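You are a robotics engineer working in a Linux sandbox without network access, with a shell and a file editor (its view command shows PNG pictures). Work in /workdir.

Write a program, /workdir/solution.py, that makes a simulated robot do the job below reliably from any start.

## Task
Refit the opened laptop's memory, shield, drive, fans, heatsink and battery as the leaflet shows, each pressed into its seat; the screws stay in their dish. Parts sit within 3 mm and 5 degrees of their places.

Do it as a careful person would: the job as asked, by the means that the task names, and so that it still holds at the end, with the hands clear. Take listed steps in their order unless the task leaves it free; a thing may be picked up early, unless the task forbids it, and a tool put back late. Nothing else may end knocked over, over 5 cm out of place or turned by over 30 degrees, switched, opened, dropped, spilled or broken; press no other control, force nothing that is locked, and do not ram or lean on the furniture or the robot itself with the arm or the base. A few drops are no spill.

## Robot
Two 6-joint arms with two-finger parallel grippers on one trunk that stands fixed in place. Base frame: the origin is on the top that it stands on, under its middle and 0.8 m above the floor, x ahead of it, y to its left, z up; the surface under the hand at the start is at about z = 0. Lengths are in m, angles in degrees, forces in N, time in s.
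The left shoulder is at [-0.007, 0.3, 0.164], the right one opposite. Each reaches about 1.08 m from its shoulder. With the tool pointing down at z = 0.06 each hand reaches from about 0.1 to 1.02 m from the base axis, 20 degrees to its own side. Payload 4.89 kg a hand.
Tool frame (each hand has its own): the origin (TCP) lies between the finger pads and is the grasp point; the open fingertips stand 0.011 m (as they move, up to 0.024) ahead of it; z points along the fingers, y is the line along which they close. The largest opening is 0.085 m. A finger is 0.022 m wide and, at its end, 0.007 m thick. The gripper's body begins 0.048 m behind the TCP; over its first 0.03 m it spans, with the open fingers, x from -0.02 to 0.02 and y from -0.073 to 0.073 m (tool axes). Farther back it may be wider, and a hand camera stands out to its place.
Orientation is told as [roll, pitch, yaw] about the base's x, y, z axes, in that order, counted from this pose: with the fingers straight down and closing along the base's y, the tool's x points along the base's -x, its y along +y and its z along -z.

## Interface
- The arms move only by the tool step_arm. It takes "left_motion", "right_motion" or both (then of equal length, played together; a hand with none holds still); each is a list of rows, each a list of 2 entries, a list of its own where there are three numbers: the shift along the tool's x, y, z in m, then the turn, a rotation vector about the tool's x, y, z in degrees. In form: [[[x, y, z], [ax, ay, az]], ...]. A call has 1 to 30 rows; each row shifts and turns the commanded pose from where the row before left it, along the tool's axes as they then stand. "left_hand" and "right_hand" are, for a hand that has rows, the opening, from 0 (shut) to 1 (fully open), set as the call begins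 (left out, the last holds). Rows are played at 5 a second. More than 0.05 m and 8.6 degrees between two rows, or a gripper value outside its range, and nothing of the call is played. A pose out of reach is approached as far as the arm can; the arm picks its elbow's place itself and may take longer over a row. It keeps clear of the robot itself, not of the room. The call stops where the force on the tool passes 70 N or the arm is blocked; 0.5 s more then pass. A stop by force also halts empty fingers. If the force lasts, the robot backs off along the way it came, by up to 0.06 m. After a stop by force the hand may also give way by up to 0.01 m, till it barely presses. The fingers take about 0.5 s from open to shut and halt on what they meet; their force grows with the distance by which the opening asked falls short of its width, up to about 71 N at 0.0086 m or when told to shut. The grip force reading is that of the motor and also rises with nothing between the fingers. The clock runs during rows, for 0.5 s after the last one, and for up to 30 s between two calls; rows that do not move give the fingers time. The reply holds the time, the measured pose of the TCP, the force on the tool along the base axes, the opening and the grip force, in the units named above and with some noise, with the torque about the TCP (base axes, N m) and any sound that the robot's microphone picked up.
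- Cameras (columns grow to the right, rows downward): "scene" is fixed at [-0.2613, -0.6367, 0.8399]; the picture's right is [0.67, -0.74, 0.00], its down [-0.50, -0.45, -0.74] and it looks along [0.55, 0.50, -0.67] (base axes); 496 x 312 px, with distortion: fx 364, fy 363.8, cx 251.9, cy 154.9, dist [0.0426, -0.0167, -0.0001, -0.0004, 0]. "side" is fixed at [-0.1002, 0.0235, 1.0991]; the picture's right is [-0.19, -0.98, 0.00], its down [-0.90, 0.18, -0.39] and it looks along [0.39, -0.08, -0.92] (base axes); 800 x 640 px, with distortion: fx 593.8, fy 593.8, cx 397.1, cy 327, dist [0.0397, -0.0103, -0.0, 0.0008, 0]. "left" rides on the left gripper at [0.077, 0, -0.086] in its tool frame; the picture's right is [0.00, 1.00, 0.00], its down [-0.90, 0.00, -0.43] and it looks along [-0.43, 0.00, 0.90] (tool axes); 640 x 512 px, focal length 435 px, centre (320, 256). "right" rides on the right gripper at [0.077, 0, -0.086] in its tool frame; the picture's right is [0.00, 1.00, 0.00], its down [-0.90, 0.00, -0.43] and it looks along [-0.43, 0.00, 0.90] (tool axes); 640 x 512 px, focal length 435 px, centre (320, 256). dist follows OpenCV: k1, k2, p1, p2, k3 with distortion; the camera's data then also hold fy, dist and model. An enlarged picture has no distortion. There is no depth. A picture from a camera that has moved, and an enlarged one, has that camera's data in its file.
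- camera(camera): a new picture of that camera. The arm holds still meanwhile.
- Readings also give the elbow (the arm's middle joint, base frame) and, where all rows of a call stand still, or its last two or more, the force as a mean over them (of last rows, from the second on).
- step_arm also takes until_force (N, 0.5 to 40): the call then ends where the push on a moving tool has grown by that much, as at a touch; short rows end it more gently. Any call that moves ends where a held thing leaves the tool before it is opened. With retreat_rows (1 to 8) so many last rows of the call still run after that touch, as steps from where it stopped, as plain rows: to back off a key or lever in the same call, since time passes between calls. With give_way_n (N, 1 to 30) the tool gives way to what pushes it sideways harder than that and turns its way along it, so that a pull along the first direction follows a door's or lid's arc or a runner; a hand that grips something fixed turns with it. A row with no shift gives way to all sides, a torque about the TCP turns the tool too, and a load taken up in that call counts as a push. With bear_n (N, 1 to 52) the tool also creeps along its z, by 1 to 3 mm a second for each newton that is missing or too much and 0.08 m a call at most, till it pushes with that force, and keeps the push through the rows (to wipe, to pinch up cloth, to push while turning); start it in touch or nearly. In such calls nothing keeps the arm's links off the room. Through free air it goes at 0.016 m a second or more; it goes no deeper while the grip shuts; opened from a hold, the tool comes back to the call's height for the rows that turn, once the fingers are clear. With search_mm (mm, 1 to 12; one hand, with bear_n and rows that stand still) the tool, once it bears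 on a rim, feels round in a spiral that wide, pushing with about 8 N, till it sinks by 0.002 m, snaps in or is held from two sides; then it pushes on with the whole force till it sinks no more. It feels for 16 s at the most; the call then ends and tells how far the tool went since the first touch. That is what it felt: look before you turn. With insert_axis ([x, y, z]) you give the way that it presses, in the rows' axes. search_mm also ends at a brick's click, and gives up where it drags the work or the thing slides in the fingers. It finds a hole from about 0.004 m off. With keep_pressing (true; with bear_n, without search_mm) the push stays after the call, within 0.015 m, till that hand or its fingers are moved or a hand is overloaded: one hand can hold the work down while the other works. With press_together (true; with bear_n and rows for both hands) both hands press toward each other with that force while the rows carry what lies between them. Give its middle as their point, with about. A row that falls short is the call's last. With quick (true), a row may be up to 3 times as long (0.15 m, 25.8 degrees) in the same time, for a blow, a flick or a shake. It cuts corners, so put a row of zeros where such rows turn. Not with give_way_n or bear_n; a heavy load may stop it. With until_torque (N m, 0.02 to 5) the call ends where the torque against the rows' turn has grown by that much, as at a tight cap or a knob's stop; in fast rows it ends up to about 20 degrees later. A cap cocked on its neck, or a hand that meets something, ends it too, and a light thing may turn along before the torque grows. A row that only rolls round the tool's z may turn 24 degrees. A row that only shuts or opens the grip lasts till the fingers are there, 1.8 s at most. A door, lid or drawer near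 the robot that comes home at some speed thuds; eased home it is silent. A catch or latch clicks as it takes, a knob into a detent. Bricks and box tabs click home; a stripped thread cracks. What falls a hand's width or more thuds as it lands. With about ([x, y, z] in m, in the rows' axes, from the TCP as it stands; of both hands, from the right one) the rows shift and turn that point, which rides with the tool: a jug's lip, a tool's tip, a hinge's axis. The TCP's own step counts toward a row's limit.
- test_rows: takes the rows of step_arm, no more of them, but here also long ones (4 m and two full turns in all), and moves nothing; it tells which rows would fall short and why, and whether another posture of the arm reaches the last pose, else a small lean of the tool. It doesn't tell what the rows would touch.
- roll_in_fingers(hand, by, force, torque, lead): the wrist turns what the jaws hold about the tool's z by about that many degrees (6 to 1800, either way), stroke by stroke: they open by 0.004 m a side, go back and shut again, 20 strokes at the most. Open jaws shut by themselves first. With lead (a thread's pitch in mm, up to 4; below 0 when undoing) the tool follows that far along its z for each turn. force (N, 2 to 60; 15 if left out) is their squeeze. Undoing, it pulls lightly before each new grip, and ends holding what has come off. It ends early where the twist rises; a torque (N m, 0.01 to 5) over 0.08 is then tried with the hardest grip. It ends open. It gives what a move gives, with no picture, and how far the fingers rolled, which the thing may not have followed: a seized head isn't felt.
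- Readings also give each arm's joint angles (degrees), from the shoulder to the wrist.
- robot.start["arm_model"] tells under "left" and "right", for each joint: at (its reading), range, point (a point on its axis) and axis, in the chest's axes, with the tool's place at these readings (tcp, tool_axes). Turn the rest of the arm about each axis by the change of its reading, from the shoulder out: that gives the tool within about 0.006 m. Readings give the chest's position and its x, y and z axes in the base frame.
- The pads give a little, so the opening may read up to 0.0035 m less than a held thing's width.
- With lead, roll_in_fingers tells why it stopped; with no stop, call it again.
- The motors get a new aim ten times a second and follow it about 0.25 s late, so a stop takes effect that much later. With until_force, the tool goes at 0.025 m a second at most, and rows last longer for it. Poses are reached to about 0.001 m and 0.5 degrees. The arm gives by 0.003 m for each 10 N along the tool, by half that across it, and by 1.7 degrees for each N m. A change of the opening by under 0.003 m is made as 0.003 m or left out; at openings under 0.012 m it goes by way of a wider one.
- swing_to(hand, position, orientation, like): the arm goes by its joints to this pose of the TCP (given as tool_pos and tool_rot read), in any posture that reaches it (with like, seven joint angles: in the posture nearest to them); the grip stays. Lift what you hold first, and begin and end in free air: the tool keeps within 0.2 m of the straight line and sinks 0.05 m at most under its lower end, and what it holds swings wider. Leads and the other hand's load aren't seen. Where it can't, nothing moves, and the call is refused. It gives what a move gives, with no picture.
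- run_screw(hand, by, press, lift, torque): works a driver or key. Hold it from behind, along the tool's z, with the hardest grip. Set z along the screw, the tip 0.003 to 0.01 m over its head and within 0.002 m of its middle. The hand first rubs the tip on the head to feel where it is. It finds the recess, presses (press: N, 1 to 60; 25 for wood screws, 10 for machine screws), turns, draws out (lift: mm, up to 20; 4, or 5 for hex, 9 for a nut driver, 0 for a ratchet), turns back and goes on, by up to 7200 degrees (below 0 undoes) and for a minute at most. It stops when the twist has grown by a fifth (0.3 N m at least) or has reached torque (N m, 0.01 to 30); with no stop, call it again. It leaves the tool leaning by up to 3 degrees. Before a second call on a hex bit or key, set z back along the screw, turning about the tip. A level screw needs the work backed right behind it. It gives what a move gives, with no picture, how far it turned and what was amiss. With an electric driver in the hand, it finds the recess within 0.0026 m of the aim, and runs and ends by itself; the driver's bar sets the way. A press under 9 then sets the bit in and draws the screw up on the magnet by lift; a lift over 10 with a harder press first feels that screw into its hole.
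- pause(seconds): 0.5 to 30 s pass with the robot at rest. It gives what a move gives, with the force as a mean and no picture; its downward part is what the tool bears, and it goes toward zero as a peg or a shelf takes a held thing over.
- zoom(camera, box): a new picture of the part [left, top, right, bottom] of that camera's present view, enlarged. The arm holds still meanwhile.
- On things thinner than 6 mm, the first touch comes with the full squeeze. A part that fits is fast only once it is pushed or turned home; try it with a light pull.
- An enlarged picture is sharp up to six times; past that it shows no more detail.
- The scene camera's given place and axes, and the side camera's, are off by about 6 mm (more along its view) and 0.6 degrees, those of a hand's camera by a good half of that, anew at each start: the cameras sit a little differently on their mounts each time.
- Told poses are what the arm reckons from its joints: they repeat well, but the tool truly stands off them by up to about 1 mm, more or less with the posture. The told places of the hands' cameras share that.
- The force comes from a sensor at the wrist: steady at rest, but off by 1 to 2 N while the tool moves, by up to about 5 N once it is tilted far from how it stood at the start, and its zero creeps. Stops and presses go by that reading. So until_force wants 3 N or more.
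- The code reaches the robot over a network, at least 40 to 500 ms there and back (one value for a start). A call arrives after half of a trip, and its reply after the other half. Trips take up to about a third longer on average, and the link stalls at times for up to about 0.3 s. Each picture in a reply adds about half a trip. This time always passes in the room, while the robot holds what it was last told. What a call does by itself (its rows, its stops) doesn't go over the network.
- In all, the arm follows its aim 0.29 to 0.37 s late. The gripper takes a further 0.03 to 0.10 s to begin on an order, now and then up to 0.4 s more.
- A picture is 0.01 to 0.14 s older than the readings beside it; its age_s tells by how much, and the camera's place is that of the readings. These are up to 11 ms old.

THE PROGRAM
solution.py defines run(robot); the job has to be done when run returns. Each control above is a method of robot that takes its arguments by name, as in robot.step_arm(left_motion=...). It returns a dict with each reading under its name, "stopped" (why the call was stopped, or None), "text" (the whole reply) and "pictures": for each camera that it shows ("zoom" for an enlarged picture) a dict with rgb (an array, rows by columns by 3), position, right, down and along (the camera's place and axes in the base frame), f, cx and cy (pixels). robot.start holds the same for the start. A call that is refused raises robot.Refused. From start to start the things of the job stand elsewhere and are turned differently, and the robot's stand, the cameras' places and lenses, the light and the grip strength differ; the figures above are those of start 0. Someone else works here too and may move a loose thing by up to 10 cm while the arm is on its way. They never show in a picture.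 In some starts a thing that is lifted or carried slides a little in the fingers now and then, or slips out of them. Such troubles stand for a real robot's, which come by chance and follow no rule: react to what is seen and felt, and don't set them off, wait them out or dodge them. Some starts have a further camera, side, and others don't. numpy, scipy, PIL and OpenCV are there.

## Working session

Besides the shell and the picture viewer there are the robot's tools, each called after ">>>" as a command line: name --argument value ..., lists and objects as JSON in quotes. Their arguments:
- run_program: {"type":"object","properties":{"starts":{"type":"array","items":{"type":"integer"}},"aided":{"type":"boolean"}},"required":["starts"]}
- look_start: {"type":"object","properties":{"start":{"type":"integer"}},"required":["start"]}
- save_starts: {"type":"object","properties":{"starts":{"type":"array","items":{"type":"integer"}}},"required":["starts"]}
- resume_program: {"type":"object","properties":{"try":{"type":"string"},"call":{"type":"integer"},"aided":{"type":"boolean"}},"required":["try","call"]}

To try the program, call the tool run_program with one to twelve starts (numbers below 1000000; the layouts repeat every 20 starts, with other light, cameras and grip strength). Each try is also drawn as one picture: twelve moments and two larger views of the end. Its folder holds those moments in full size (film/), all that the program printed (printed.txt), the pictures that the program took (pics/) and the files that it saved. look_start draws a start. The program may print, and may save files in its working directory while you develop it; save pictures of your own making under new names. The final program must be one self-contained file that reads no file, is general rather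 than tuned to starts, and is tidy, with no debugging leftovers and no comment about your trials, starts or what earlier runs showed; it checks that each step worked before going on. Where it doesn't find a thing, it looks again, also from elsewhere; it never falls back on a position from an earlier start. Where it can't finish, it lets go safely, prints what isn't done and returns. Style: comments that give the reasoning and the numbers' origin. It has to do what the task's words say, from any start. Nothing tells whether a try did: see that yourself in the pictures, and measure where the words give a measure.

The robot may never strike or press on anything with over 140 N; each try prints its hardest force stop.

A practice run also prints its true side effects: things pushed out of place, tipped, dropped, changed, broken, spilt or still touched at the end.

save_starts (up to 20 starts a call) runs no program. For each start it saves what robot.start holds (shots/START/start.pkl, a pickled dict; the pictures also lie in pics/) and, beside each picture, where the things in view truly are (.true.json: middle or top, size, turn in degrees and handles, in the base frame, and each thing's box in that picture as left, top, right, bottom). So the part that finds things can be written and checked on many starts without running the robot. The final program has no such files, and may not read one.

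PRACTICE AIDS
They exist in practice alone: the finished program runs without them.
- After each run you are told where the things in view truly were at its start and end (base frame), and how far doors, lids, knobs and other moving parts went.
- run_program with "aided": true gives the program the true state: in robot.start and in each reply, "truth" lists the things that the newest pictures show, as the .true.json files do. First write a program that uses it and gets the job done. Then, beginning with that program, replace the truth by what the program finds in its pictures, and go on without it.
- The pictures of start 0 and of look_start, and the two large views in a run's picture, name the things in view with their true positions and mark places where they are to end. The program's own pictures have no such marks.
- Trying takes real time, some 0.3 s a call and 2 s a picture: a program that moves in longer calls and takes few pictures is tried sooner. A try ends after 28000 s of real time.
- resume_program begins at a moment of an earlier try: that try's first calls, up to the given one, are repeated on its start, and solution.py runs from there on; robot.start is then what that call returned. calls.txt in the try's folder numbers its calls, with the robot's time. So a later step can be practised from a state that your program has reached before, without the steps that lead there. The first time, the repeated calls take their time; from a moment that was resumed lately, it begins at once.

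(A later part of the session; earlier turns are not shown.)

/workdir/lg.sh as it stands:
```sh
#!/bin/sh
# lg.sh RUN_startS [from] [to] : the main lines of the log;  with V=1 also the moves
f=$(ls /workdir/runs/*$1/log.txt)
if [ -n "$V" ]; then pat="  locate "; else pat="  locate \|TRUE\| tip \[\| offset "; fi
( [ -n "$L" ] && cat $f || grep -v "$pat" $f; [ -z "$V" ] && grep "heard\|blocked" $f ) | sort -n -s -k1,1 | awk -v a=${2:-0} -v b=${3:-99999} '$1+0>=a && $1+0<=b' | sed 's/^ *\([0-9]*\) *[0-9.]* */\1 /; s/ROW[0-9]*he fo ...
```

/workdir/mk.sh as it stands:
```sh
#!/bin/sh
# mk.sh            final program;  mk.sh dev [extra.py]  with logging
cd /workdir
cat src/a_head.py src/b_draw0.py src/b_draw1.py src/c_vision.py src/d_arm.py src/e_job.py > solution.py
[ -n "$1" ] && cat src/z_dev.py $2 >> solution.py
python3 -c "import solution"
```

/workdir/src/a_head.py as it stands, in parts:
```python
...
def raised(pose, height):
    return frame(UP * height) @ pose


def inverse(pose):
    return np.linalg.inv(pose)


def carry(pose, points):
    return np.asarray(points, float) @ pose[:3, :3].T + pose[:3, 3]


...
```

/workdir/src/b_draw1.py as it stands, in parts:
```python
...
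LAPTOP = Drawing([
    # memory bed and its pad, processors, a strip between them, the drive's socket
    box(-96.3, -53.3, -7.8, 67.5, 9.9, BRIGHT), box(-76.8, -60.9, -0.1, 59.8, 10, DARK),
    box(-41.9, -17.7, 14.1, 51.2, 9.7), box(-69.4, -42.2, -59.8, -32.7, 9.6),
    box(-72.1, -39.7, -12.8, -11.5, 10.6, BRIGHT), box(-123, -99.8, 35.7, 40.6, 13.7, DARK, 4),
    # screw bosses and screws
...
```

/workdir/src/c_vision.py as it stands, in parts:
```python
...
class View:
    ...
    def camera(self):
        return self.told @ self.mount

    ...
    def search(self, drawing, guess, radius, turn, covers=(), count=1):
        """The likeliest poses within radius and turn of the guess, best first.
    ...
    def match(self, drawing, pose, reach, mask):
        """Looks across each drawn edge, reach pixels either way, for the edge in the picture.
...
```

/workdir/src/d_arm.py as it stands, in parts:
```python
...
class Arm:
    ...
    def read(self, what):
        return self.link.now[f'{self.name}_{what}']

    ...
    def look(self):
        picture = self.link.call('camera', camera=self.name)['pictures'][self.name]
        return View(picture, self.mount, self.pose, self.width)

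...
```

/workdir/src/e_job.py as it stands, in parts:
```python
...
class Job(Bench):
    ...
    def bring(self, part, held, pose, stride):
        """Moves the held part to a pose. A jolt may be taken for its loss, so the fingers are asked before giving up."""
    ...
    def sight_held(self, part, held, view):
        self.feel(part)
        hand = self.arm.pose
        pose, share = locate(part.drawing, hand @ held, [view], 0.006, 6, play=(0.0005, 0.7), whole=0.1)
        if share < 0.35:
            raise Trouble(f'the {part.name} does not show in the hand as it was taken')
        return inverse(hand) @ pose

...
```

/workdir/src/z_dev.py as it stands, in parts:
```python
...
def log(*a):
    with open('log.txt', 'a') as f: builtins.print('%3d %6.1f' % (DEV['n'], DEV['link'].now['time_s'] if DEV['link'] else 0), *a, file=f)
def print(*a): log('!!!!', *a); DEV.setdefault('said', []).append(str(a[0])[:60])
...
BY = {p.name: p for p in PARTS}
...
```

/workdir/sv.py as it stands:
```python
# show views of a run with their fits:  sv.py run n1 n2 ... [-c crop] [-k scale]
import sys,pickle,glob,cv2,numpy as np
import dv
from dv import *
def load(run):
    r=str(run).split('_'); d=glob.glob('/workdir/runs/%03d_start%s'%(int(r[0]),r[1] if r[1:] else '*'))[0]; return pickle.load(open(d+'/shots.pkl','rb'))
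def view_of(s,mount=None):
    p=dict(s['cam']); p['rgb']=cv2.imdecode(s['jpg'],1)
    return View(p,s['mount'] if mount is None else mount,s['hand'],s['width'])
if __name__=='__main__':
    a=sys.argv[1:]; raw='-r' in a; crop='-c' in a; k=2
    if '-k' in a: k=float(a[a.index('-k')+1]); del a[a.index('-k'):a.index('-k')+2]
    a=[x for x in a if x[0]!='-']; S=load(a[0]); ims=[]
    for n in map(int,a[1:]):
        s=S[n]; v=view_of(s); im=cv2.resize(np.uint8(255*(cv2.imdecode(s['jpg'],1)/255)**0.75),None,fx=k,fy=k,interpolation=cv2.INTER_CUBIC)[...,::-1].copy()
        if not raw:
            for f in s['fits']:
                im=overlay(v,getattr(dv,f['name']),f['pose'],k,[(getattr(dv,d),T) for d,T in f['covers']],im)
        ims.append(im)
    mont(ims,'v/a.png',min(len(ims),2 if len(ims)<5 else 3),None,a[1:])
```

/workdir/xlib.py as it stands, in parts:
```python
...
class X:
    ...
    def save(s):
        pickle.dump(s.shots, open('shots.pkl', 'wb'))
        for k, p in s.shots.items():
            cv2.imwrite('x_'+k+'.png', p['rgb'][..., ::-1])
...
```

View /workdir/v/a.png

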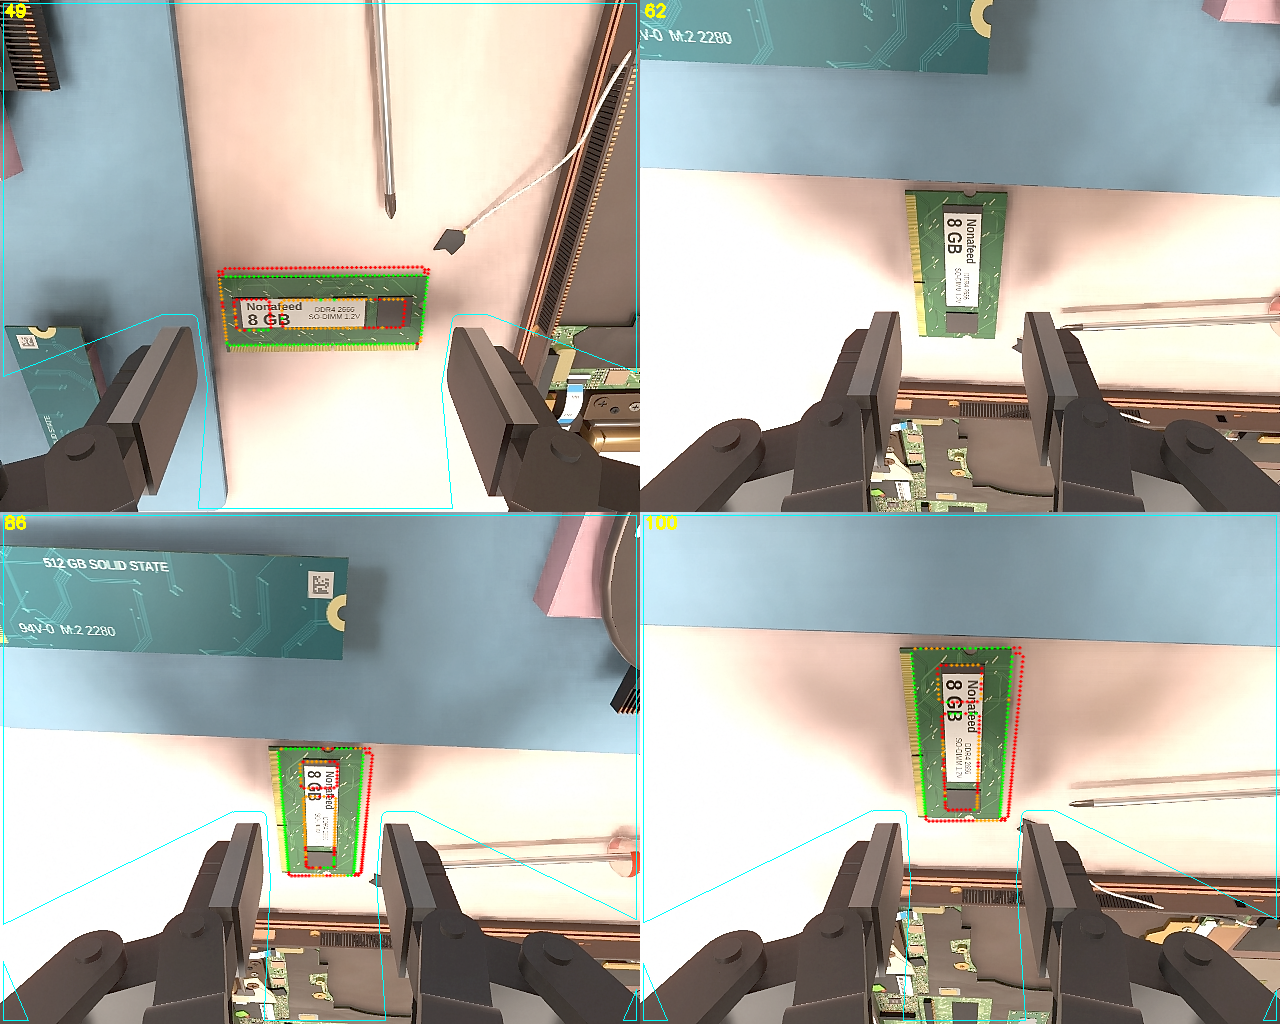

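```bash
cd /workdir && python3 sv.py 90_9 242 245 251 264 -r -k 1
```

```text
(no output)
```

View /workdir/v/a.png

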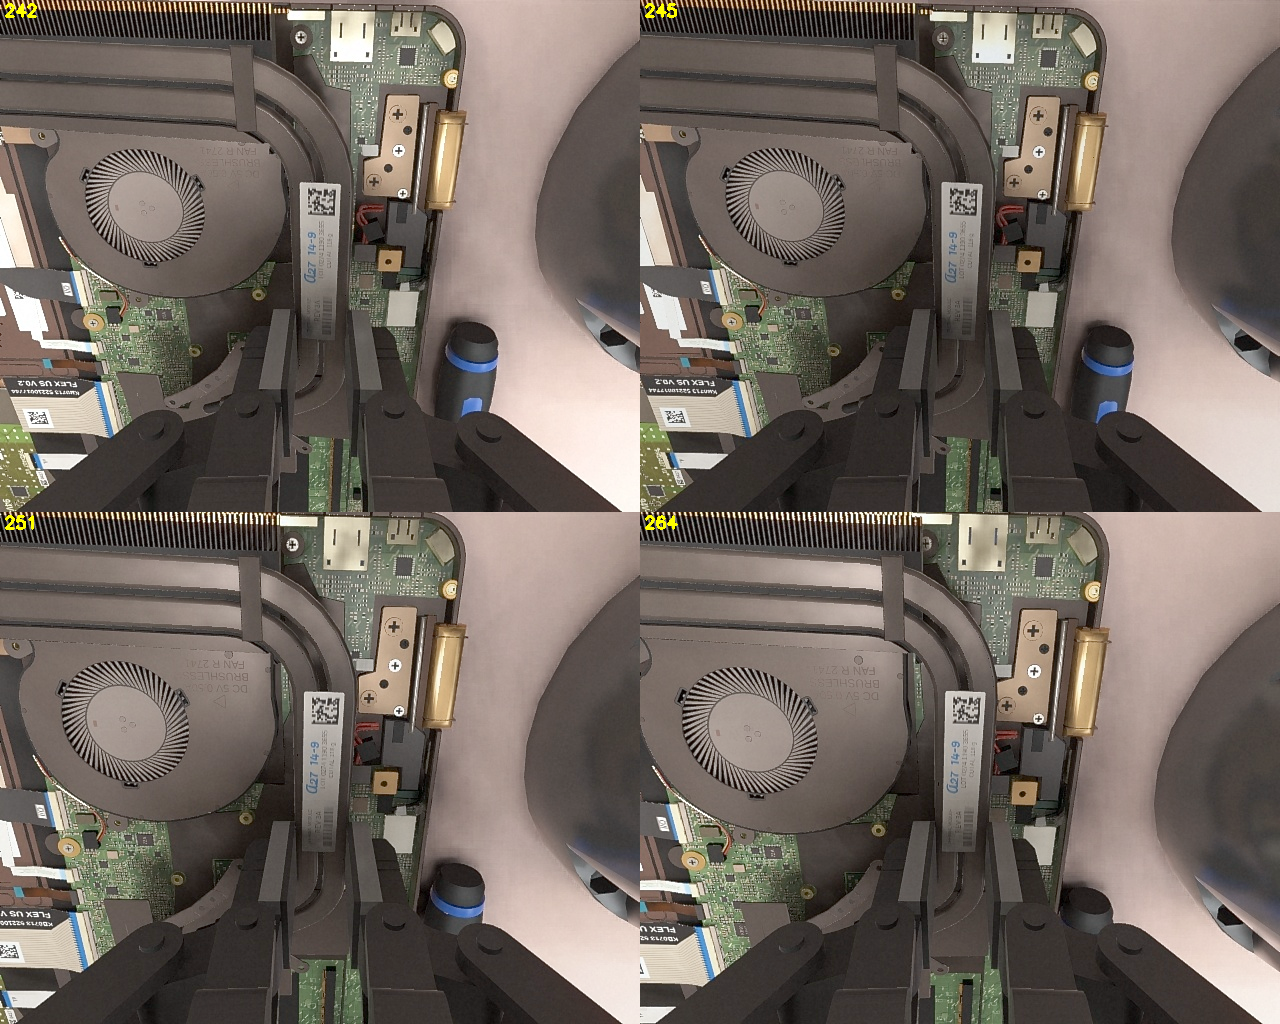

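View /workdir/runs/090_start9/film/11_581s.png

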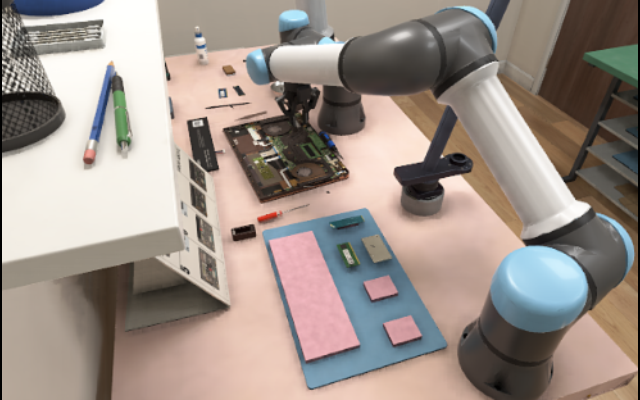

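```bash
cd /workdir && cat > /tmp/rg.py <<'EOF'
import sys,glob,re
for d in sorted(glob.glob('/workdir/runs/090_start*')):
    L=open(d+'/log.txt').read().split('\n'); st=0; out=''
    for l in L:
        m=re.match(r'\s*(\d+)\s+[\d.]+ +(.*)',l)
        if not m: continue
        n,t=int(m[1]),m[2]
        if t.startswith('>> pick heatsink'):
            if out: print(out)
            out='%s %d %s'%(d[-7:],n,t[17:70]); st=1
        if st and 'heard' in t: out+=' '+str(n)+re.search(r"heard: ([a-z, ]*)",t)[1]
        if st==1 and t.startswith('locate LAPTOP'): out+=' lap'+t[t.index('moved')+5:]; st=2
        if st and t.startswith('!!!!'): out+=' '+t[5:40]
        if t.startswith('INSPECT'): st=0
    print(out)
EOF
python3 /tmp/rg.py | cut -c1-200
```

```text
_start0 164 grip 0 at (44.25 479.22 18.38 | -0.78 0.04 -0.05) lap (-0.60 -0.11 0.07 | 0.02 -0.07 -0.01)
_start0 249 grip 0 at (-36.91 -2.70 19.00 | -0.42 -0.77 0.77) 261pop lap (-0.50 -0.24 0.01 | 0.02 -0.06 -0.01) 271snap
_start0 340 grip 0 at (-39.71 -1.78 17.47 | -0.43 -1.07 -0.38) lap (-0.35 -0.29 -0.17 | 0.02 -0.07 -0.05)
_start0 443 grip 0 at (-37.72 -1.56 15.04 | 0.18 -0.09 0.17) the fingers find no room beside the lap (0.03 0.05 0.32 | 0.00 0.01 -0.02)
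_start0 459 grip 0 at (-37.96 -1.43 16.07 | 0.56 0.05 0.30) 471pop lap (-0.49 -0.11 -0.11 | 0.02 -0.04 0.06) 476snap 484pop 486snap 487pop 488snap
_start0 547 grip 0 at (-37.57 -1.30 14.98 | 0.19 -0.26 0.30) the fingers find no room beside the
_start1 157 grip 0 at (40.52 479.16 18.70 | -0.77 0.43 -0.09) lap (-0.27 -0.35 0.20 | -0.01 -0.02 -0.04)
_start1 245 grip 0 at (-37.23 -2.60 18.26 | -0.03 1.04 0.78) 254pop lap (0.51 -0.15 0.13 | -0.01 -0.01 -0.01) 266snap
_start1 339 grip 0 at (-38.75 -1.65 18.08 | -0.11 1.07 0.94) lap (0.59 -0.17 -0.05 | -0.01 -0.01 -0.02) 359pop 360snap
_start1 424 grip 0 at (-37.41 -1.83 18.02 | -0.22 1.08 0.39) lap (0.51 -0.36 -0.12 | -0.01 -0.01 0.01) 445pop 446snap 451pop
_start1 511 grip 0 at (-38.12 -1.45 18.11 | -0.12 1.26 0.69) 521pop lap (0.78 -0.25 0.01 | -0.01 -0.02 -0.03) 532snap 533pop 535snap
_start1 600 grip 0 at (-38.33 -1.44 18.13 | -0.13 1.14 0.66) 610pop lap (0.65 -0.06 0.09 | -0.02 0.00 -0.01) 618snap 620pop 630snap
start12 127 grip 0 at (36.58 491.21 18.52 | -0.83 0.38 1.03) lap (-0.25 -0.28 -0.18 | -0.01 0.01 -0.08)
start12 204 grip 0 at (-38.13 -2.15 15.85 | 0.51 0.13 0.28) 215pop lap (-0.21 -0.29 0.11 | -0.03 0.02 -0.07) 221snap
start12 292 grip 0 at (-38.07 -2.05 17.25 | -0.32 0.86 1.30) 302pop lap (-0.27 -0.09 -0.53 | -0.01 0.03 -0.04) 314snap 316pop 322snap
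start12 356 grip 0 at (-37.68 -1.38 15.11 | 0.34 0.09 -0.04) 365pop lap (0.00 -0.15 -0.26 | -0.01 0.01 -0.01) 371snap 383pop
start12 435 grip 0 at (-38.15 -1.57 15.39 | 0.49 0.09 0.53) 444pop lap (0.63 -0.12 -0.21 | -0.02 0.02 0.03) 450snap
start12 498 grip 0 at (-37.72 -1.51 15.12 | 0.38 0.29 0.21) 508pop lap (-0.34 -0.23 0.00 | -0.02 0.02 -0.04) 513snap 515pop 516snap 527pop
start14 132 grip 0 at (38.64 481.60 18.74 | -0.88 0.13 0.86) lap (-0.20 0.24 -0.45 | -0.04 0.00 0.01)
start14 206 grip 0 at (-38.13 -2.27 17.28 | 1.01 0.30 0.43) lap (-0.01 -0.09 -0.60 | -0.05 0.04 0.01)
start14 280 grip 0 at (-38.41 -1.36 18.01 | -0.49 0.17 1.19) 289pop lap (-0.34 0.22 -0.30 | -0.07 0.08 -0.01) 294snap 303pop
start14 348 grip 0 at (-37.89 -1.43 15.01 | 0.17 0.16 0.09) the fingers find no room beside the lap (0.19 0.24 0.08 | -0.00 -0.00 0.01)
start14 361 grip 0 at (-37.99 -1.56 15.10 | 0.20 -0.11 0.10) 373pop lap (-0.30 -0.09 -0.48 | -0.06 0.04 -0.02) 379snap 387pop
start14 432 grip 0 at (-37.59 -1.38 15.14 | 0.08 0.36 0.09) 441pop lap (0.15 0.14 -0.39 | -0.05 -0.02 0.03) 446snap 459pop
start18 235 grip 0 at (33.86 491.24 18.59 | -0.79 0.31 -2.15) lap (0.15 -0.29 -0.21 | -0.06 -0.03 -0.01)
start18 304 grip 0 at (-37.19 -2.49 18.51 | -0.12 1.04 0.93) 313pop lap (0.93 -0.34 -0.20 | -0.05 -0.01 -0.01) 327snap
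start18 396 grip 0 at (-37.59 -2.05 15.84 | 0.21 -0.42 -1.11) 404pop lap (-0.71 0.11 0.20 | -0.03 0.02 -0.02) 423snap 425pop
start18 495 grip 0 at (-37.87 -1.37 17.74 | -0.32 -0.08 0.81) 506pop lap (-0.39 0.11 0.25 | -0.03 0.02 0.03) 515snap 517pop 519snap
start18 574 grip 0 at (-37.85 -1.02 18.14 | -0.36 0.31 0.20) 585pop lap (0.66 -0.24 -0.15 | -0.03 -0.01 -0.00) 591snap 599pop 601snap
start18 648 grip 0 at (-37.22 -1.50 18.68 | -0.28 0.92 0.49) 658pop lap (0.82 -0.68 -0.58 | -0.06 -0.03 -0.04) 664snap 679pop
_start3 139 grip 0 at (37.18 484.06 18.82 | -0.78 -0.12 -1.25) lap (0.08 0.08 -0.44 | -0.02 0.01 -0.00)
_start3 248 grip 0 at (-37.91 -1.88 16.17 | 0.48 -0.21 -0.04) lap (0.45 0.30 -0.55 | -0.04 0.05 -0.06)
_start3 340 grip 0 at (-37.94 -1.68 18.36 | -0.23 0.82 0.46) 350pop lap (0.19 0.23 -0.41 | -0.03 0.02 -0.00) 356snap
_start3 434 grip 0 at (-37.39 -1.87 17.51 | -0.56 0.97 1.07) 443pop lap (0.19 -0.20 -0.32 | -0.04 0.05 -0.03) 449snap
_start3 530 grip 0 at (-37.79 -1.34 15.14 | 0.18 0.07 0.26) the fingers find no room beside the lap (0.03 -0.17 0.04 | 0.00 0.02 -0.01)
_start3 545 grip 0 at (-37.81 -1.30 15.17 | 0.12 0.06 0.27) the fingers find no room beside the
_start7 153 grip 0 at (43.35 478.54 18.49 | -0.69 0.13 -0.04) lap (0.07 -0.26 -0.05 | 0.01 0.02 -0.06)
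_start7 240 grip 0 at (-37.75 -1.32 14.77 | 0.49 0.01 0.08) 250pop lap (-0.73 -0.34 0.06 | 0.02 0.05 -0.32) 257snap 262pop 269snap
_start7 364 grip 0 at (-38.32 -2.15 16.33 | 0.70 -0.11 0.20) 375pop lap (0.44 0.10 -0.35 | 0.01 0.01 -0.03) 384snap
_start7 466 grip 0 at (-38.19 -2.30 18.70 | -0.13 -0.65 0.37) 475pop lap (0.23 -0.20 -0.03 | 0.02 0.03 -0.02) 481snap
_start7 568 grip 0 at (-38.05 -1.84 18.11 | 0.05 1.38 1.12) 580pop lap (0.52 -0.18 0.05 | 0.01 0.05 -0.01) 593snap 601pop 603snap
_start7 677 grip 0 at (-38.03 -1.25 15.23 | 0.19 -0.19 0.17) lap (0.31 0.16 -0.18 | 0.00 0.00 -0.03) 707pop
_start9 144 grip 0 at (41.06 479.69 18.84 | -0.63 -0.25 -0.07) lap (0.16 -0.14 -0.82 | -0.06 0.07 -0.07)
_start9 231 grip 0 at (-37.62 -1.49 15.24 | 0.21 0.07 0.05) 239pop lap (-0.28 -0.80 -0.32 | -0.10 0.11 0.18) 246snap 249pop 258snap 262pop 266snap 279pop 281snap 287pop the left hand fell short 299sna
```

```bash
cd /workdir && V=1 ./lg.sh 090_start12 210 240 | cut -c1-200; V=1 ./lg.sh 090_start12 503 530 | cut -c1-200;  V=1 ./lg.sh 090_start0 468 495 | cut -c1-200
```

```text
212 left dn tip [267.46 -36.74 12.49] [0.1, 0.1, 90.9] F [-0.2, 0.8, 1.1] w 0.0232 0.1 ['touch']
213 left {'left_hand': 0.118} tip [267.46 -36.74 12.64] [0.1, 0.1, 90.8] F [-1.3, 0.9, 0.8] w 0.016 40.6 
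215 left {} tip [267.61 -37.36 48.94] [0.2, -0.1, 90.6] F [-0.4, 0.4, -1.0] w 0.016 40.4 ['heard: pop']
216 >> place heatsink
219 offset heatsink (0.08 0.07 37.71 | -0.35 0.21 -0.12) held (86.06 -45.64 -20.76 | -0.20 0.64 -90.56) True
221 left dn tip [262.95 -35.96 36.85] [-0.8, 1.8, 90.6] F [-0.5, 0.3, 0.9] w 0.016 40.3 ['heard: snap']
226 offset heatsink (-6.66 0.03 23.54 | -2.56 0.34 0.09) held (86.05 -45.92 -20.82 | -0.09 0.63 -90.69) True
227 left dn tip [261.54 -37.06 30.65] [-0.3, 1.8, 91.0] F [-1.3, -0.5, 0.5] w 0.016 40.3 
232 offset heatsink (-6.52 0.95 16.89 | -2.21 0.24 0.15) held (85.92 -45.84 -20.70 | 0.34 0.85 -90.62) True
237 offset heatsink (-6.63 0.71 17.53 | -2.09 0.11 0.10) held (86.18 -45.65 -20.68 | 0.64 0.82 -90.57) True
238 left dn tip [261.54 -36.44 20.55] [-1.0, 2.0, 90.9] F [-1.1, 0.5, 0.9] w 0.016 40.4 
505 left dn tip [269.68 -37.31 12.49] [-0.2, -0.2, 91.0] F [-1.4, 0.0, 0.7] w 0.0232 0.4 ['touch']
506 left {'left_hand': 0.118} tip [269.43 -37.46 12.64] [-0.3, -0.1, 91.0] F [-0.9, -0.5, 0.9] w 0.016 40.6 
508 left {} tip [269.44 -38.04 48.64] [-0.1, 0.1, 90.8] F [-1.2, -0.4, -0.7] w 0.016 39.9 ['heard: pop']
509 >> place heatsink
512 offset heatsink (1.22 -0.21 38.23 | -0.39 0.05 -0.32) held (86.18 -45.99 -21.18 | 0.15 1.51 -90.75) True
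513 left {} tip [263.35 -36.88 47.75] [-1.5, 1.4, 91.2] F [-0.4, -0.2, -1.4] w 0.016 40.3 ['heard: snap']
514 left dn tip [262.61 -36.38 35.85] [-1.4, 1.4, 91.5] F [-0.2, 0.4, 0.2] w 0.016 40.7 
515 left {} tip [262.85 -37.55 36.36] [-1.5, 1.8, 91.2] F [-0.6, 1.1, 0.0] w 0.016 40.9 ['heard: pop']
516 left {} tip [262.69 -37.31 35.85] [-0.9, 1.7, 91.0] F [0.1, 3.4, 0.4] w 0.016 40.4 ['heard: snap']
517 offset heatsink (-6.47 1.08 22.84 | -2.08 0.03 0.27) held (86.46 -45.58 -21.38 | 0.32 1.05 -90.33) True
518 left dn tip [262.65 -37.81 30.35] [-0.8, 1.7, 91.0] F [-1.3, 1.9, 0.6] w 0.016 40.6 
523 offset heatsink (-5.72 0.75 17.27 | -2.25 0.51 -0.03) held (86.56 -45.31 -21.37 | 0.72 1.09 -90.29) True
524 left dn tip [263.73 -37.52 21.65] [-1.0, 1.7, 90.5] F [-0.8, 0.9, 0.7] w 0.016 40.5 
527 left {} tip [268.97 -38.47 15.45] [-1.1, 1.6, 90.5] F [-1.9, 1.8, -0.2] w 0.016 40.6 ['heard: pop']
528 left {'left_hand': 0.224} tip [269.27 -38.69 16.63] [-1.1, 1.4, 90.3] F [-1.2, 0.1, 0.4] w 0.0192 0.1 
468 left dn tip [ 217.94 -386.53 12.89] [-0.1, -0.4, 91.2] F [0.5, 0.5, 0.9] w 0.0232 0.3 
469 left {'left_hand': 0.118} tip [ 217.58 -386.7 12.74] [-0.2, 0.0, 91.0] F [-1.4, -1.6, 1.5] w 0.016 41.9 
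471 left {} tip [ 217.24 -386.93 48.54] [-0.1, -0.4, 91.1] F [0.6, 0.3, -2.8] w 0.016 41.3 ['heard: pop']
472 >> place heatsink
475 offset heatsink (0.53 0.95 38.69 | 0.28 0.24 -0.35) held (86.88 -45.35 -20.72 | 0.85 0.20 -90.97) True
476 left {} tip [ 211.54 -387.58 49.57] [-0.5, 2.8, 91.4] F [1.4, -0.2, -0.9] w 0.016 41.9 ['heard: snap']
477 left dn tip [ 211.9 -387.88 37.97] [-0.4, 2.8, 91.5] F [0.8, -0.3, -0.6] w 0.016 41.5 
478 offset heatsink (-9.37 0.56 23.63 | -2.29 0.46 1.81) held (86.69 -41.53 -20.57 | 1.10 0.26 -89.20) True
480 offset heatsink (-3.53 -0.48 23.22 | -2.68 -0.07 -1.01) held (85.93 -44.15 -20.59 | 1.06 0.22 -90.31) True
482 left dn tip [ 211.75 -386.28 32.07] [-0.8, 2.8, 90.7] F [0.5, -0.4, -0.1] w 0.016 41.7 
484 left {} tip [ 211.86 -387.15 31.08] [-0.8, 3.2, 90.8] F [1.0, 2.5, -2.1] w 0.016 42.1 ['heard: pop']
485 offset heatsink (-5.74 0.12 16.28 | -2.54 0.01 0.01) held (85.98 -44.22 -20.59 | 1.15 0.09 -90.32) True
486 left dn tip [ 211.92 -386.68 28.07] [-0.7, 2.8, 90.9] F [0.8, 1.2, -2.1] w 0.016 42.2 ['heard: snap', 'touch']
487 left {} tip [ 212.72 -387.68 29.47] [-0.7, 2.8, 90.9] F [0.6, 0.6, -1.8] w 0.016 41.4 ['heard: pop']
488 left {} tip [ 210.84 -386.38 22.57] [-1.0, 2.8, 90.9] F [1.0, -0.6, -0.6] w 0.016 41.9 ['heard: snap']
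491 left {'left_hand': 0.224} tip [ 217.55 -387.14 17.34] [-0.8, 2.0, 90.8] F [0.5, 0.1, -0.5] w 0.0193 0.1 
```

```bash
cd /workdir && ./lg.sh 090_start12 0 130 | grep -v PRESSED | cut -c1-120; python3 - <<'EOF'
import pickle
S=pickle.load(open('/workdir/runs/090_start12/shots.pkl','rb')); print(sorted(S)[:60])
EOF
```

```text
8 spot laptop 8 None
10 spot laptop 10 (352.45 45.17 -0.37 | -0.44 -0.48 -0.09)
16 calibrated True left (3.05 0.66 -1.75 | 0.35 0.33 0.06) laptop (350.64 51.15 -0.00 | 0.00 0.00 -0.05)
16 spot brown fan 10 None
16 spot brown fan 8 None
18 spot brown fan 18 (246.55 680.51 17.20 | 1.20 0.92 1.34)
22 INSPECT brown fan left (-80.78 510.44 6.07 | -0.10 -0.01 0.15)
22 >> pick brown fan grip 0 at (-104.98 628.31 20.07 | -0.10 -0.01 1.05)
33 >> place brown fan
52 INSPECT brown fan left (0.22 0.04 0.97 | 0.28 -0.49 0.47)
60 left dn tip [307.42 170.46 14.03] [-0.1, 0.2, 1.0] F [-1.0, 0.2, 0.4] w 0.0 39.7 ['heard: snap', 'touch']
72 INSPECT brown fan left (0.10 -0.25 -0.17 | -0.08 0.15 0.55)
72 ==== SEATED brown fan (0.10 -0.25 -0.17 | -0.08 0.15 0.55)
72 spot black fan 18 (248.01 579.77 18.66 | -1.82 1.57 0.99)
76 INSPECT black fan left (-84.25 643.78 5.63 | -1.28 -0.08 1.00)
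76 >> pick black fan grip 0 at (-102.97 528.14 19.63 | -1.28 -0.08 1.10)
88 >> place black fan
106 INSPECT black fan left (0.15 -0.28 0.80 | -0.72 -0.95 0.06)
111 left dn tip [305.26 -64.82 13.83] [0.2, 0.1, 0.3] F [-0.1, 0.2, 0.4] w 0.0 49.0 ['heard: snap', 'touch']
123 INSPECT black fan left (-0.25 -0.10 -0.24 | -0.84 -0.87 0.06)
123 ==== SEATED black fan (-0.25 -0.10 -0.24 | -0.84 -0.87 0.06)
123 spot heatsink 18 (387.84 541.86 18.63 | -0.59 0.51 0.94)
127 INSPECT heatsink left (77.06 492.21 4.42 | -0.83 0.38 0.73)
127 >> pick heatsink grip 0 at (36.58 491.21 18.52 | -0.83 0.38 1.03)
[8, 10, 12, 14, 16, 18, 20, 22, 25, 33, 36, 39, 43, 50, 52, 70, 72, 74, 76, 79, 88, 92, 95, 98, 104, 106, 121, 123, 125, 127, 130, 138, 141, 145, 151, 152, 157, 166, 168, 198, 200, 202, 204, 207, 216, 219, 226, 232, 237, 246, 248, 286, 288, 290, 292, 295, 305, 308, 313, 319]
```

```bash
cd /workdir && python3 sv.py 90_12 20 25 70 72 -r -k 1.2
```

```text
(no output)
```

View /workdir/v/a.png

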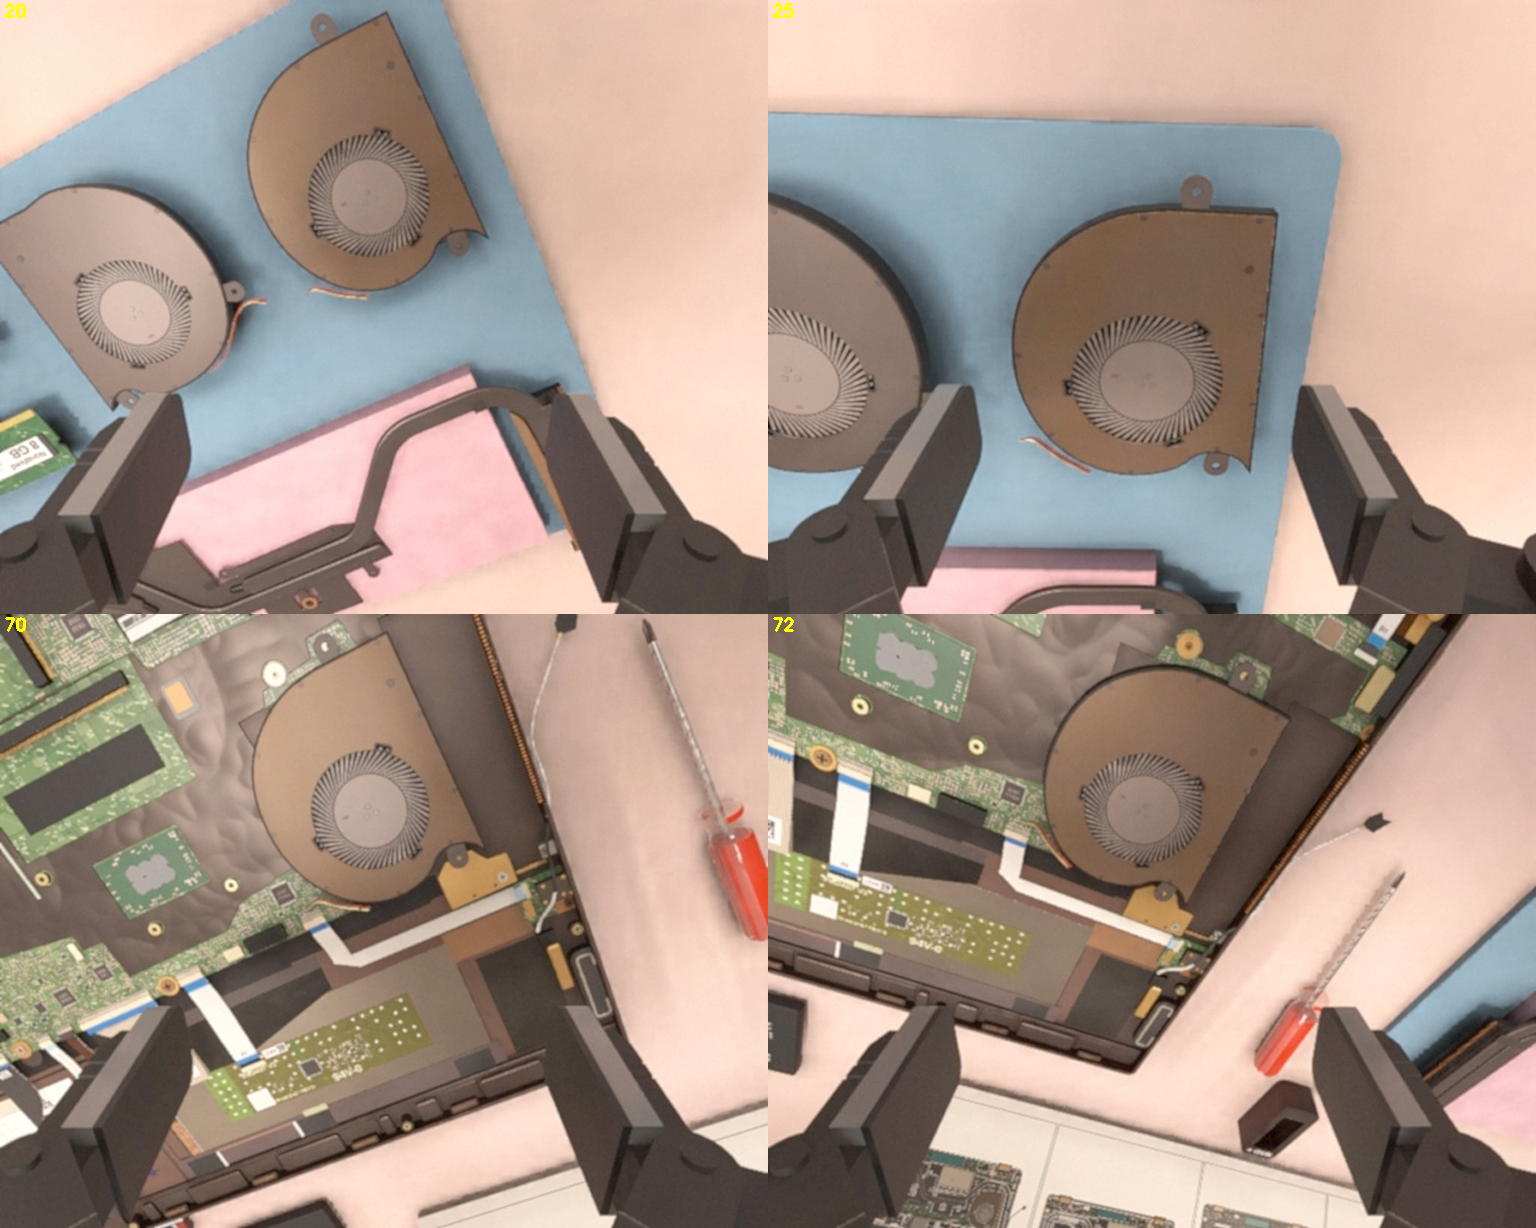

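```bash
cd /workdir && cat res.py; python3 res.py 90_9 242 <<'EOF'
from PIL import Image
def shots(tag):
    for cam in ('scene', 'side'):
        try: p = robot.camera(camera=cam)['pictures'][cam]
        except Exception as e: log(cam, e); continue
        R = np.stack([p['right'], p['down'], p['along']]); q = R @ (carry(job.laptop, (-0.02, 0.15, 0.02)) - p['position'])
        u, v = p['cx'] + p['f'] * q[0] / q[2], p['cy'] + p['f'] * q[1] / q[2]; r = p['f'] * 0.1 / q[2]
        z = robot.zoom(camera=cam, box=[int(u - r), int(v - r * .75), int(u + r), int(v + r * .75)])['pictures']['zoom']['rgb']
        Image.fromarray(z).save('z_%s_%s.png' % (tag, cam))
shots('a')
H = BY['heatsink']
job.grip = H.grips[0]
held = job.sight_held(H, inverse(arm.pose) @ raised(job.laptop @ H.seat, 0.038), arm.look())
job.bring(H, held, raised(job.laptop @ H.seat, 0.038), 0.02); log(job.link.sounds, arm.read('contact_force')); shots('b')
job.bring(H, held, raised(job.laptop @ H.seat @ H.way[0], 0.03), 0.006); log(job.link.sounds, arm.read('contact_force')); shots('c')
job.bring(H, held, raised(job.laptop @ H.seat @ H.way[0], 0.016), 0.006); log(job.link.sounds, arm.read('contact_force')); shots('d')
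EOF
```

```text
# res.py RUN CALL < body : builds solution.py that goes on from that call with the job's state
import sys,pickle,glob,os,textwrap
r,call=sys.argv[1].split('_'),int(sys.argv[2]); d=glob.glob('/workdir/runs/%03d_start%s'%(int(r[0]),r[1] if r[1:] else '*'))[0]
st=pickle.load(open(d+'/states.pkl','rb'))[call]
open('/workdir/extra.py','w').write('\ndef dev_run(robot):\n    job = restore(robot, %r, %d); arm = job.arm\n'%(st,call)+textwrap.indent(sys.stdin.read(),'    '))
os.system('/workdir/mk.sh dev extra.py'); print(os.path.relpath(d,'/workdir'),call)
runs/090_start9 242
```

>>> resume_program --try "runs/090_start9" --call 242 --aided true

```text
start 9: the program ran to its end; ended at 497 s after 20 calls; force stops 0; side effects: heatsink is still touched; picture: runs/091_start9/film.png
truly, at the start (base frame, m): memory module middle [0.235, 0.12, 0.016], turned -90.0 degrees; memory shield middle [0.17, 0.12, 0.013], turned -90.0 degrees; teal ssd middle [0.203, 0.025, 0.016], turned 0.0 degrees; brown cooling fan middle [0.191, 0.317, 0.018], turned -90.0 degrees; black cooling fan middle [0.195, 0.227, 0.018], turned -90.0 degrees; heatsink middle [0.342, 0.181, 0.016], turned -90.0 degrees; laptop battery middle [0.474, -0.43, 0.005], turned -90.0 degrees; bit magnetiser middle [0.435, -0.021, 0.01], turned -90.0 degrees; laptop leaflet middle [0.581, -0.048, 0.133], turned -92.0 degrees; red screwdriver middle [0.33, -0.062, 0.007], turned 98.0 degrees; touchpad ribbon cable middle [0.338, -0.276, 0.009], turned to -0.0 degrees (shut 0.0, open 50.0); touchpad connector latch middle [0.314, -0.276, 0.012], turned to -0.0 degrees (shut 0.0, open 90.0); audio board ribbon cable middle [0.325, -0.217, 0.01], turned to -0.0 degrees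 (shut 0.0, open 50.0); audio board connector latch middle [0.314, -0.218, 0.012], turned to -0.0 degrees (shut 0.0, open 90.0); keyboard ribbon cable middle [0.338, -0.314, 0.009], turned to -0.0 degrees (shut 0.0, open 50.0); keyboard connector latch middle [0.314, -0.314, 0.012], turned to -0.0 degrees (shut 0.0, open 90.0)
truly, at the end (base frame, m): memory module middle [0.235, 0.12, 0.016], turned -90.0 degrees; memory shield middle [0.17, 0.12, 0.013], turned -90.0 degrees; teal ssd middle [0.203, 0.025, 0.016], turned 0.0 degrees; brown cooling fan middle [0.266, -0.186, 0.011], turned -90.0 degrees; black cooling fan middle [0.272, -0.412, 0.011], turned -89.0 degrees; heatsink middle [0.255, -0.303, 0.029], turned -90.0 degrees; laptop battery middle [0.474, -0.43, 0.005], turned -90.0 degrees; right fan wheel middle [0.28, -0.418, 0.011], turned to 0.5 degrees (shut 0.0, open 360.0); blue precision screwdriver middle [0.152, -0.287, 0.011], turned 1.0 degrees; usb board connector latch middle [0.312, -0.383, 0.012], turned to -0.0 degrees (shut 0.0, open 90.0); sensor connector latch middle [0.312, -0.353, 0.012], turned to -0.0 degrees (shut 0.0, open 90.0); opened laptop middle [0.294, -0.304, 0.012], turned -89.0 degrees; backlight connector latch middle [0.312, -0.342, 0.012], turned to -0.0 degrees (shut 0.0, open 90.0); usb board ribbon cable middle [0.328, -0.383, 0.009], turned to -0.0 degrees (shut 0.0, open 50.0); sensor ribbon cable middle [0.324, -0.353, 0.01], turned to -0.0 degrees (shut 0.0, open 50.0); backlight ribbon cable middle [0.323, -0.342, 0.01], turned to -0.0 degrees (shut 0.0, open 50.0)
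truly, parts that move: touchpad ribbon cable turns from 0 (shut) to 50 (open) degrees: -0 at the start, -0 to -0 on the way, 0 at the end; touchpad connector latch turns from 0 (shut) to 90 (open) degrees: -0 at the start, -0 to -0 on the way, -0 at the end; audio board ribbon cable turns from 0 (shut) to 50 (open) degrees: -0 at the start, -0 to -0 on the way, -0 at the end; audio board connector latch turns from 0 (shut) to 90 (open) degrees: -0 at the start, -0 to -0 on the way, -0 at the end; keyboard ribbon cable turns from 0 (shut) to 50 (open) degrees: -0 at the start, -0 to -0 on the way, -0 at the end; keyboard connector latch turns from 0 (shut) to 90 (open) degrees: -0 at the start, -0 to -0 on the way, -0 at the end; backlight connector latch turns from 0 (shut) to 90 (open) degrees: -0 at the start, -0 to -0 on the way, -0 at the end; backlight ribbon cable turns from 0 (shut) to 50 (open) degrees: -0 at the start, -0 to -0 on the way, -0 at the end
real 42 s; 0 troubles; ssps 2 seated
```

```bash
cd /workdir && cat runs/091_start9/log.txt | grep -v locate | cut -c1-200; ls runs/091_start9; python3 - <<'EOF'
import glob,cv2,numpy as np
fs=sorted(glob.glob('/workdir/runs/091_start9/**/z_*.png',recursive=True)); print(fs)
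ims=[cv2.resize(cv2.imread(f),(560,420)) for f in fs]
n=len(ims)//4
cv2.imwrite('/workdir/v/a.png',np.vstack([np.hstack(ims[i*n:(i+1)*n]) for i in range(4)]) if n==2 else np.vstack([np.hstack(ims[:2]),np.hstack(ims[2:])]))
EOF
```

```text
244  490.9 ['snap', 'snap', 'pop'] [3.2, 4.6, -1.7]
245  493.4     left {} tip [ 211.43 -388.61   51.16] [-0.5, 2.4, 91.1] F [4.1, 3.0, -1.7] w 0.0159 37.2 ['heard: snap']
245  493.4 ['snap', 'snap', 'pop', 'snap'] [4.1, 3.0, -1.7]
246  496.0 ['snap', 'snap', 'pop', 'snap'] [2.5, -1.1, 0.3]
calls.txt
film
film.png
log.txt
pics
printed.txt
shots.pkl
solution.py
states.pkl
z_a_scene.png
z_a_side.png
z_b_scene.png
z_b_side.png
z_c_scene.png
z_c_side.png
z_d_scene.png
z_d_side.png
['/workdir/runs/091_start9/z_a_scene.png', '/workdir/runs/091_start9/z_a_side.png', '/workdir/runs/091_start9/z_b_scene.png', '/workdir/runs/091_start9/z_b_side.png', '/workdir/runs/091_start9/z_c_scene.png', '/workdir/runs/091_start9/z_c_side.png', '/workdir/runs/091_start9/z_d_scene.png', '/workdir/runs/091_start9/z_d_side.png']
```

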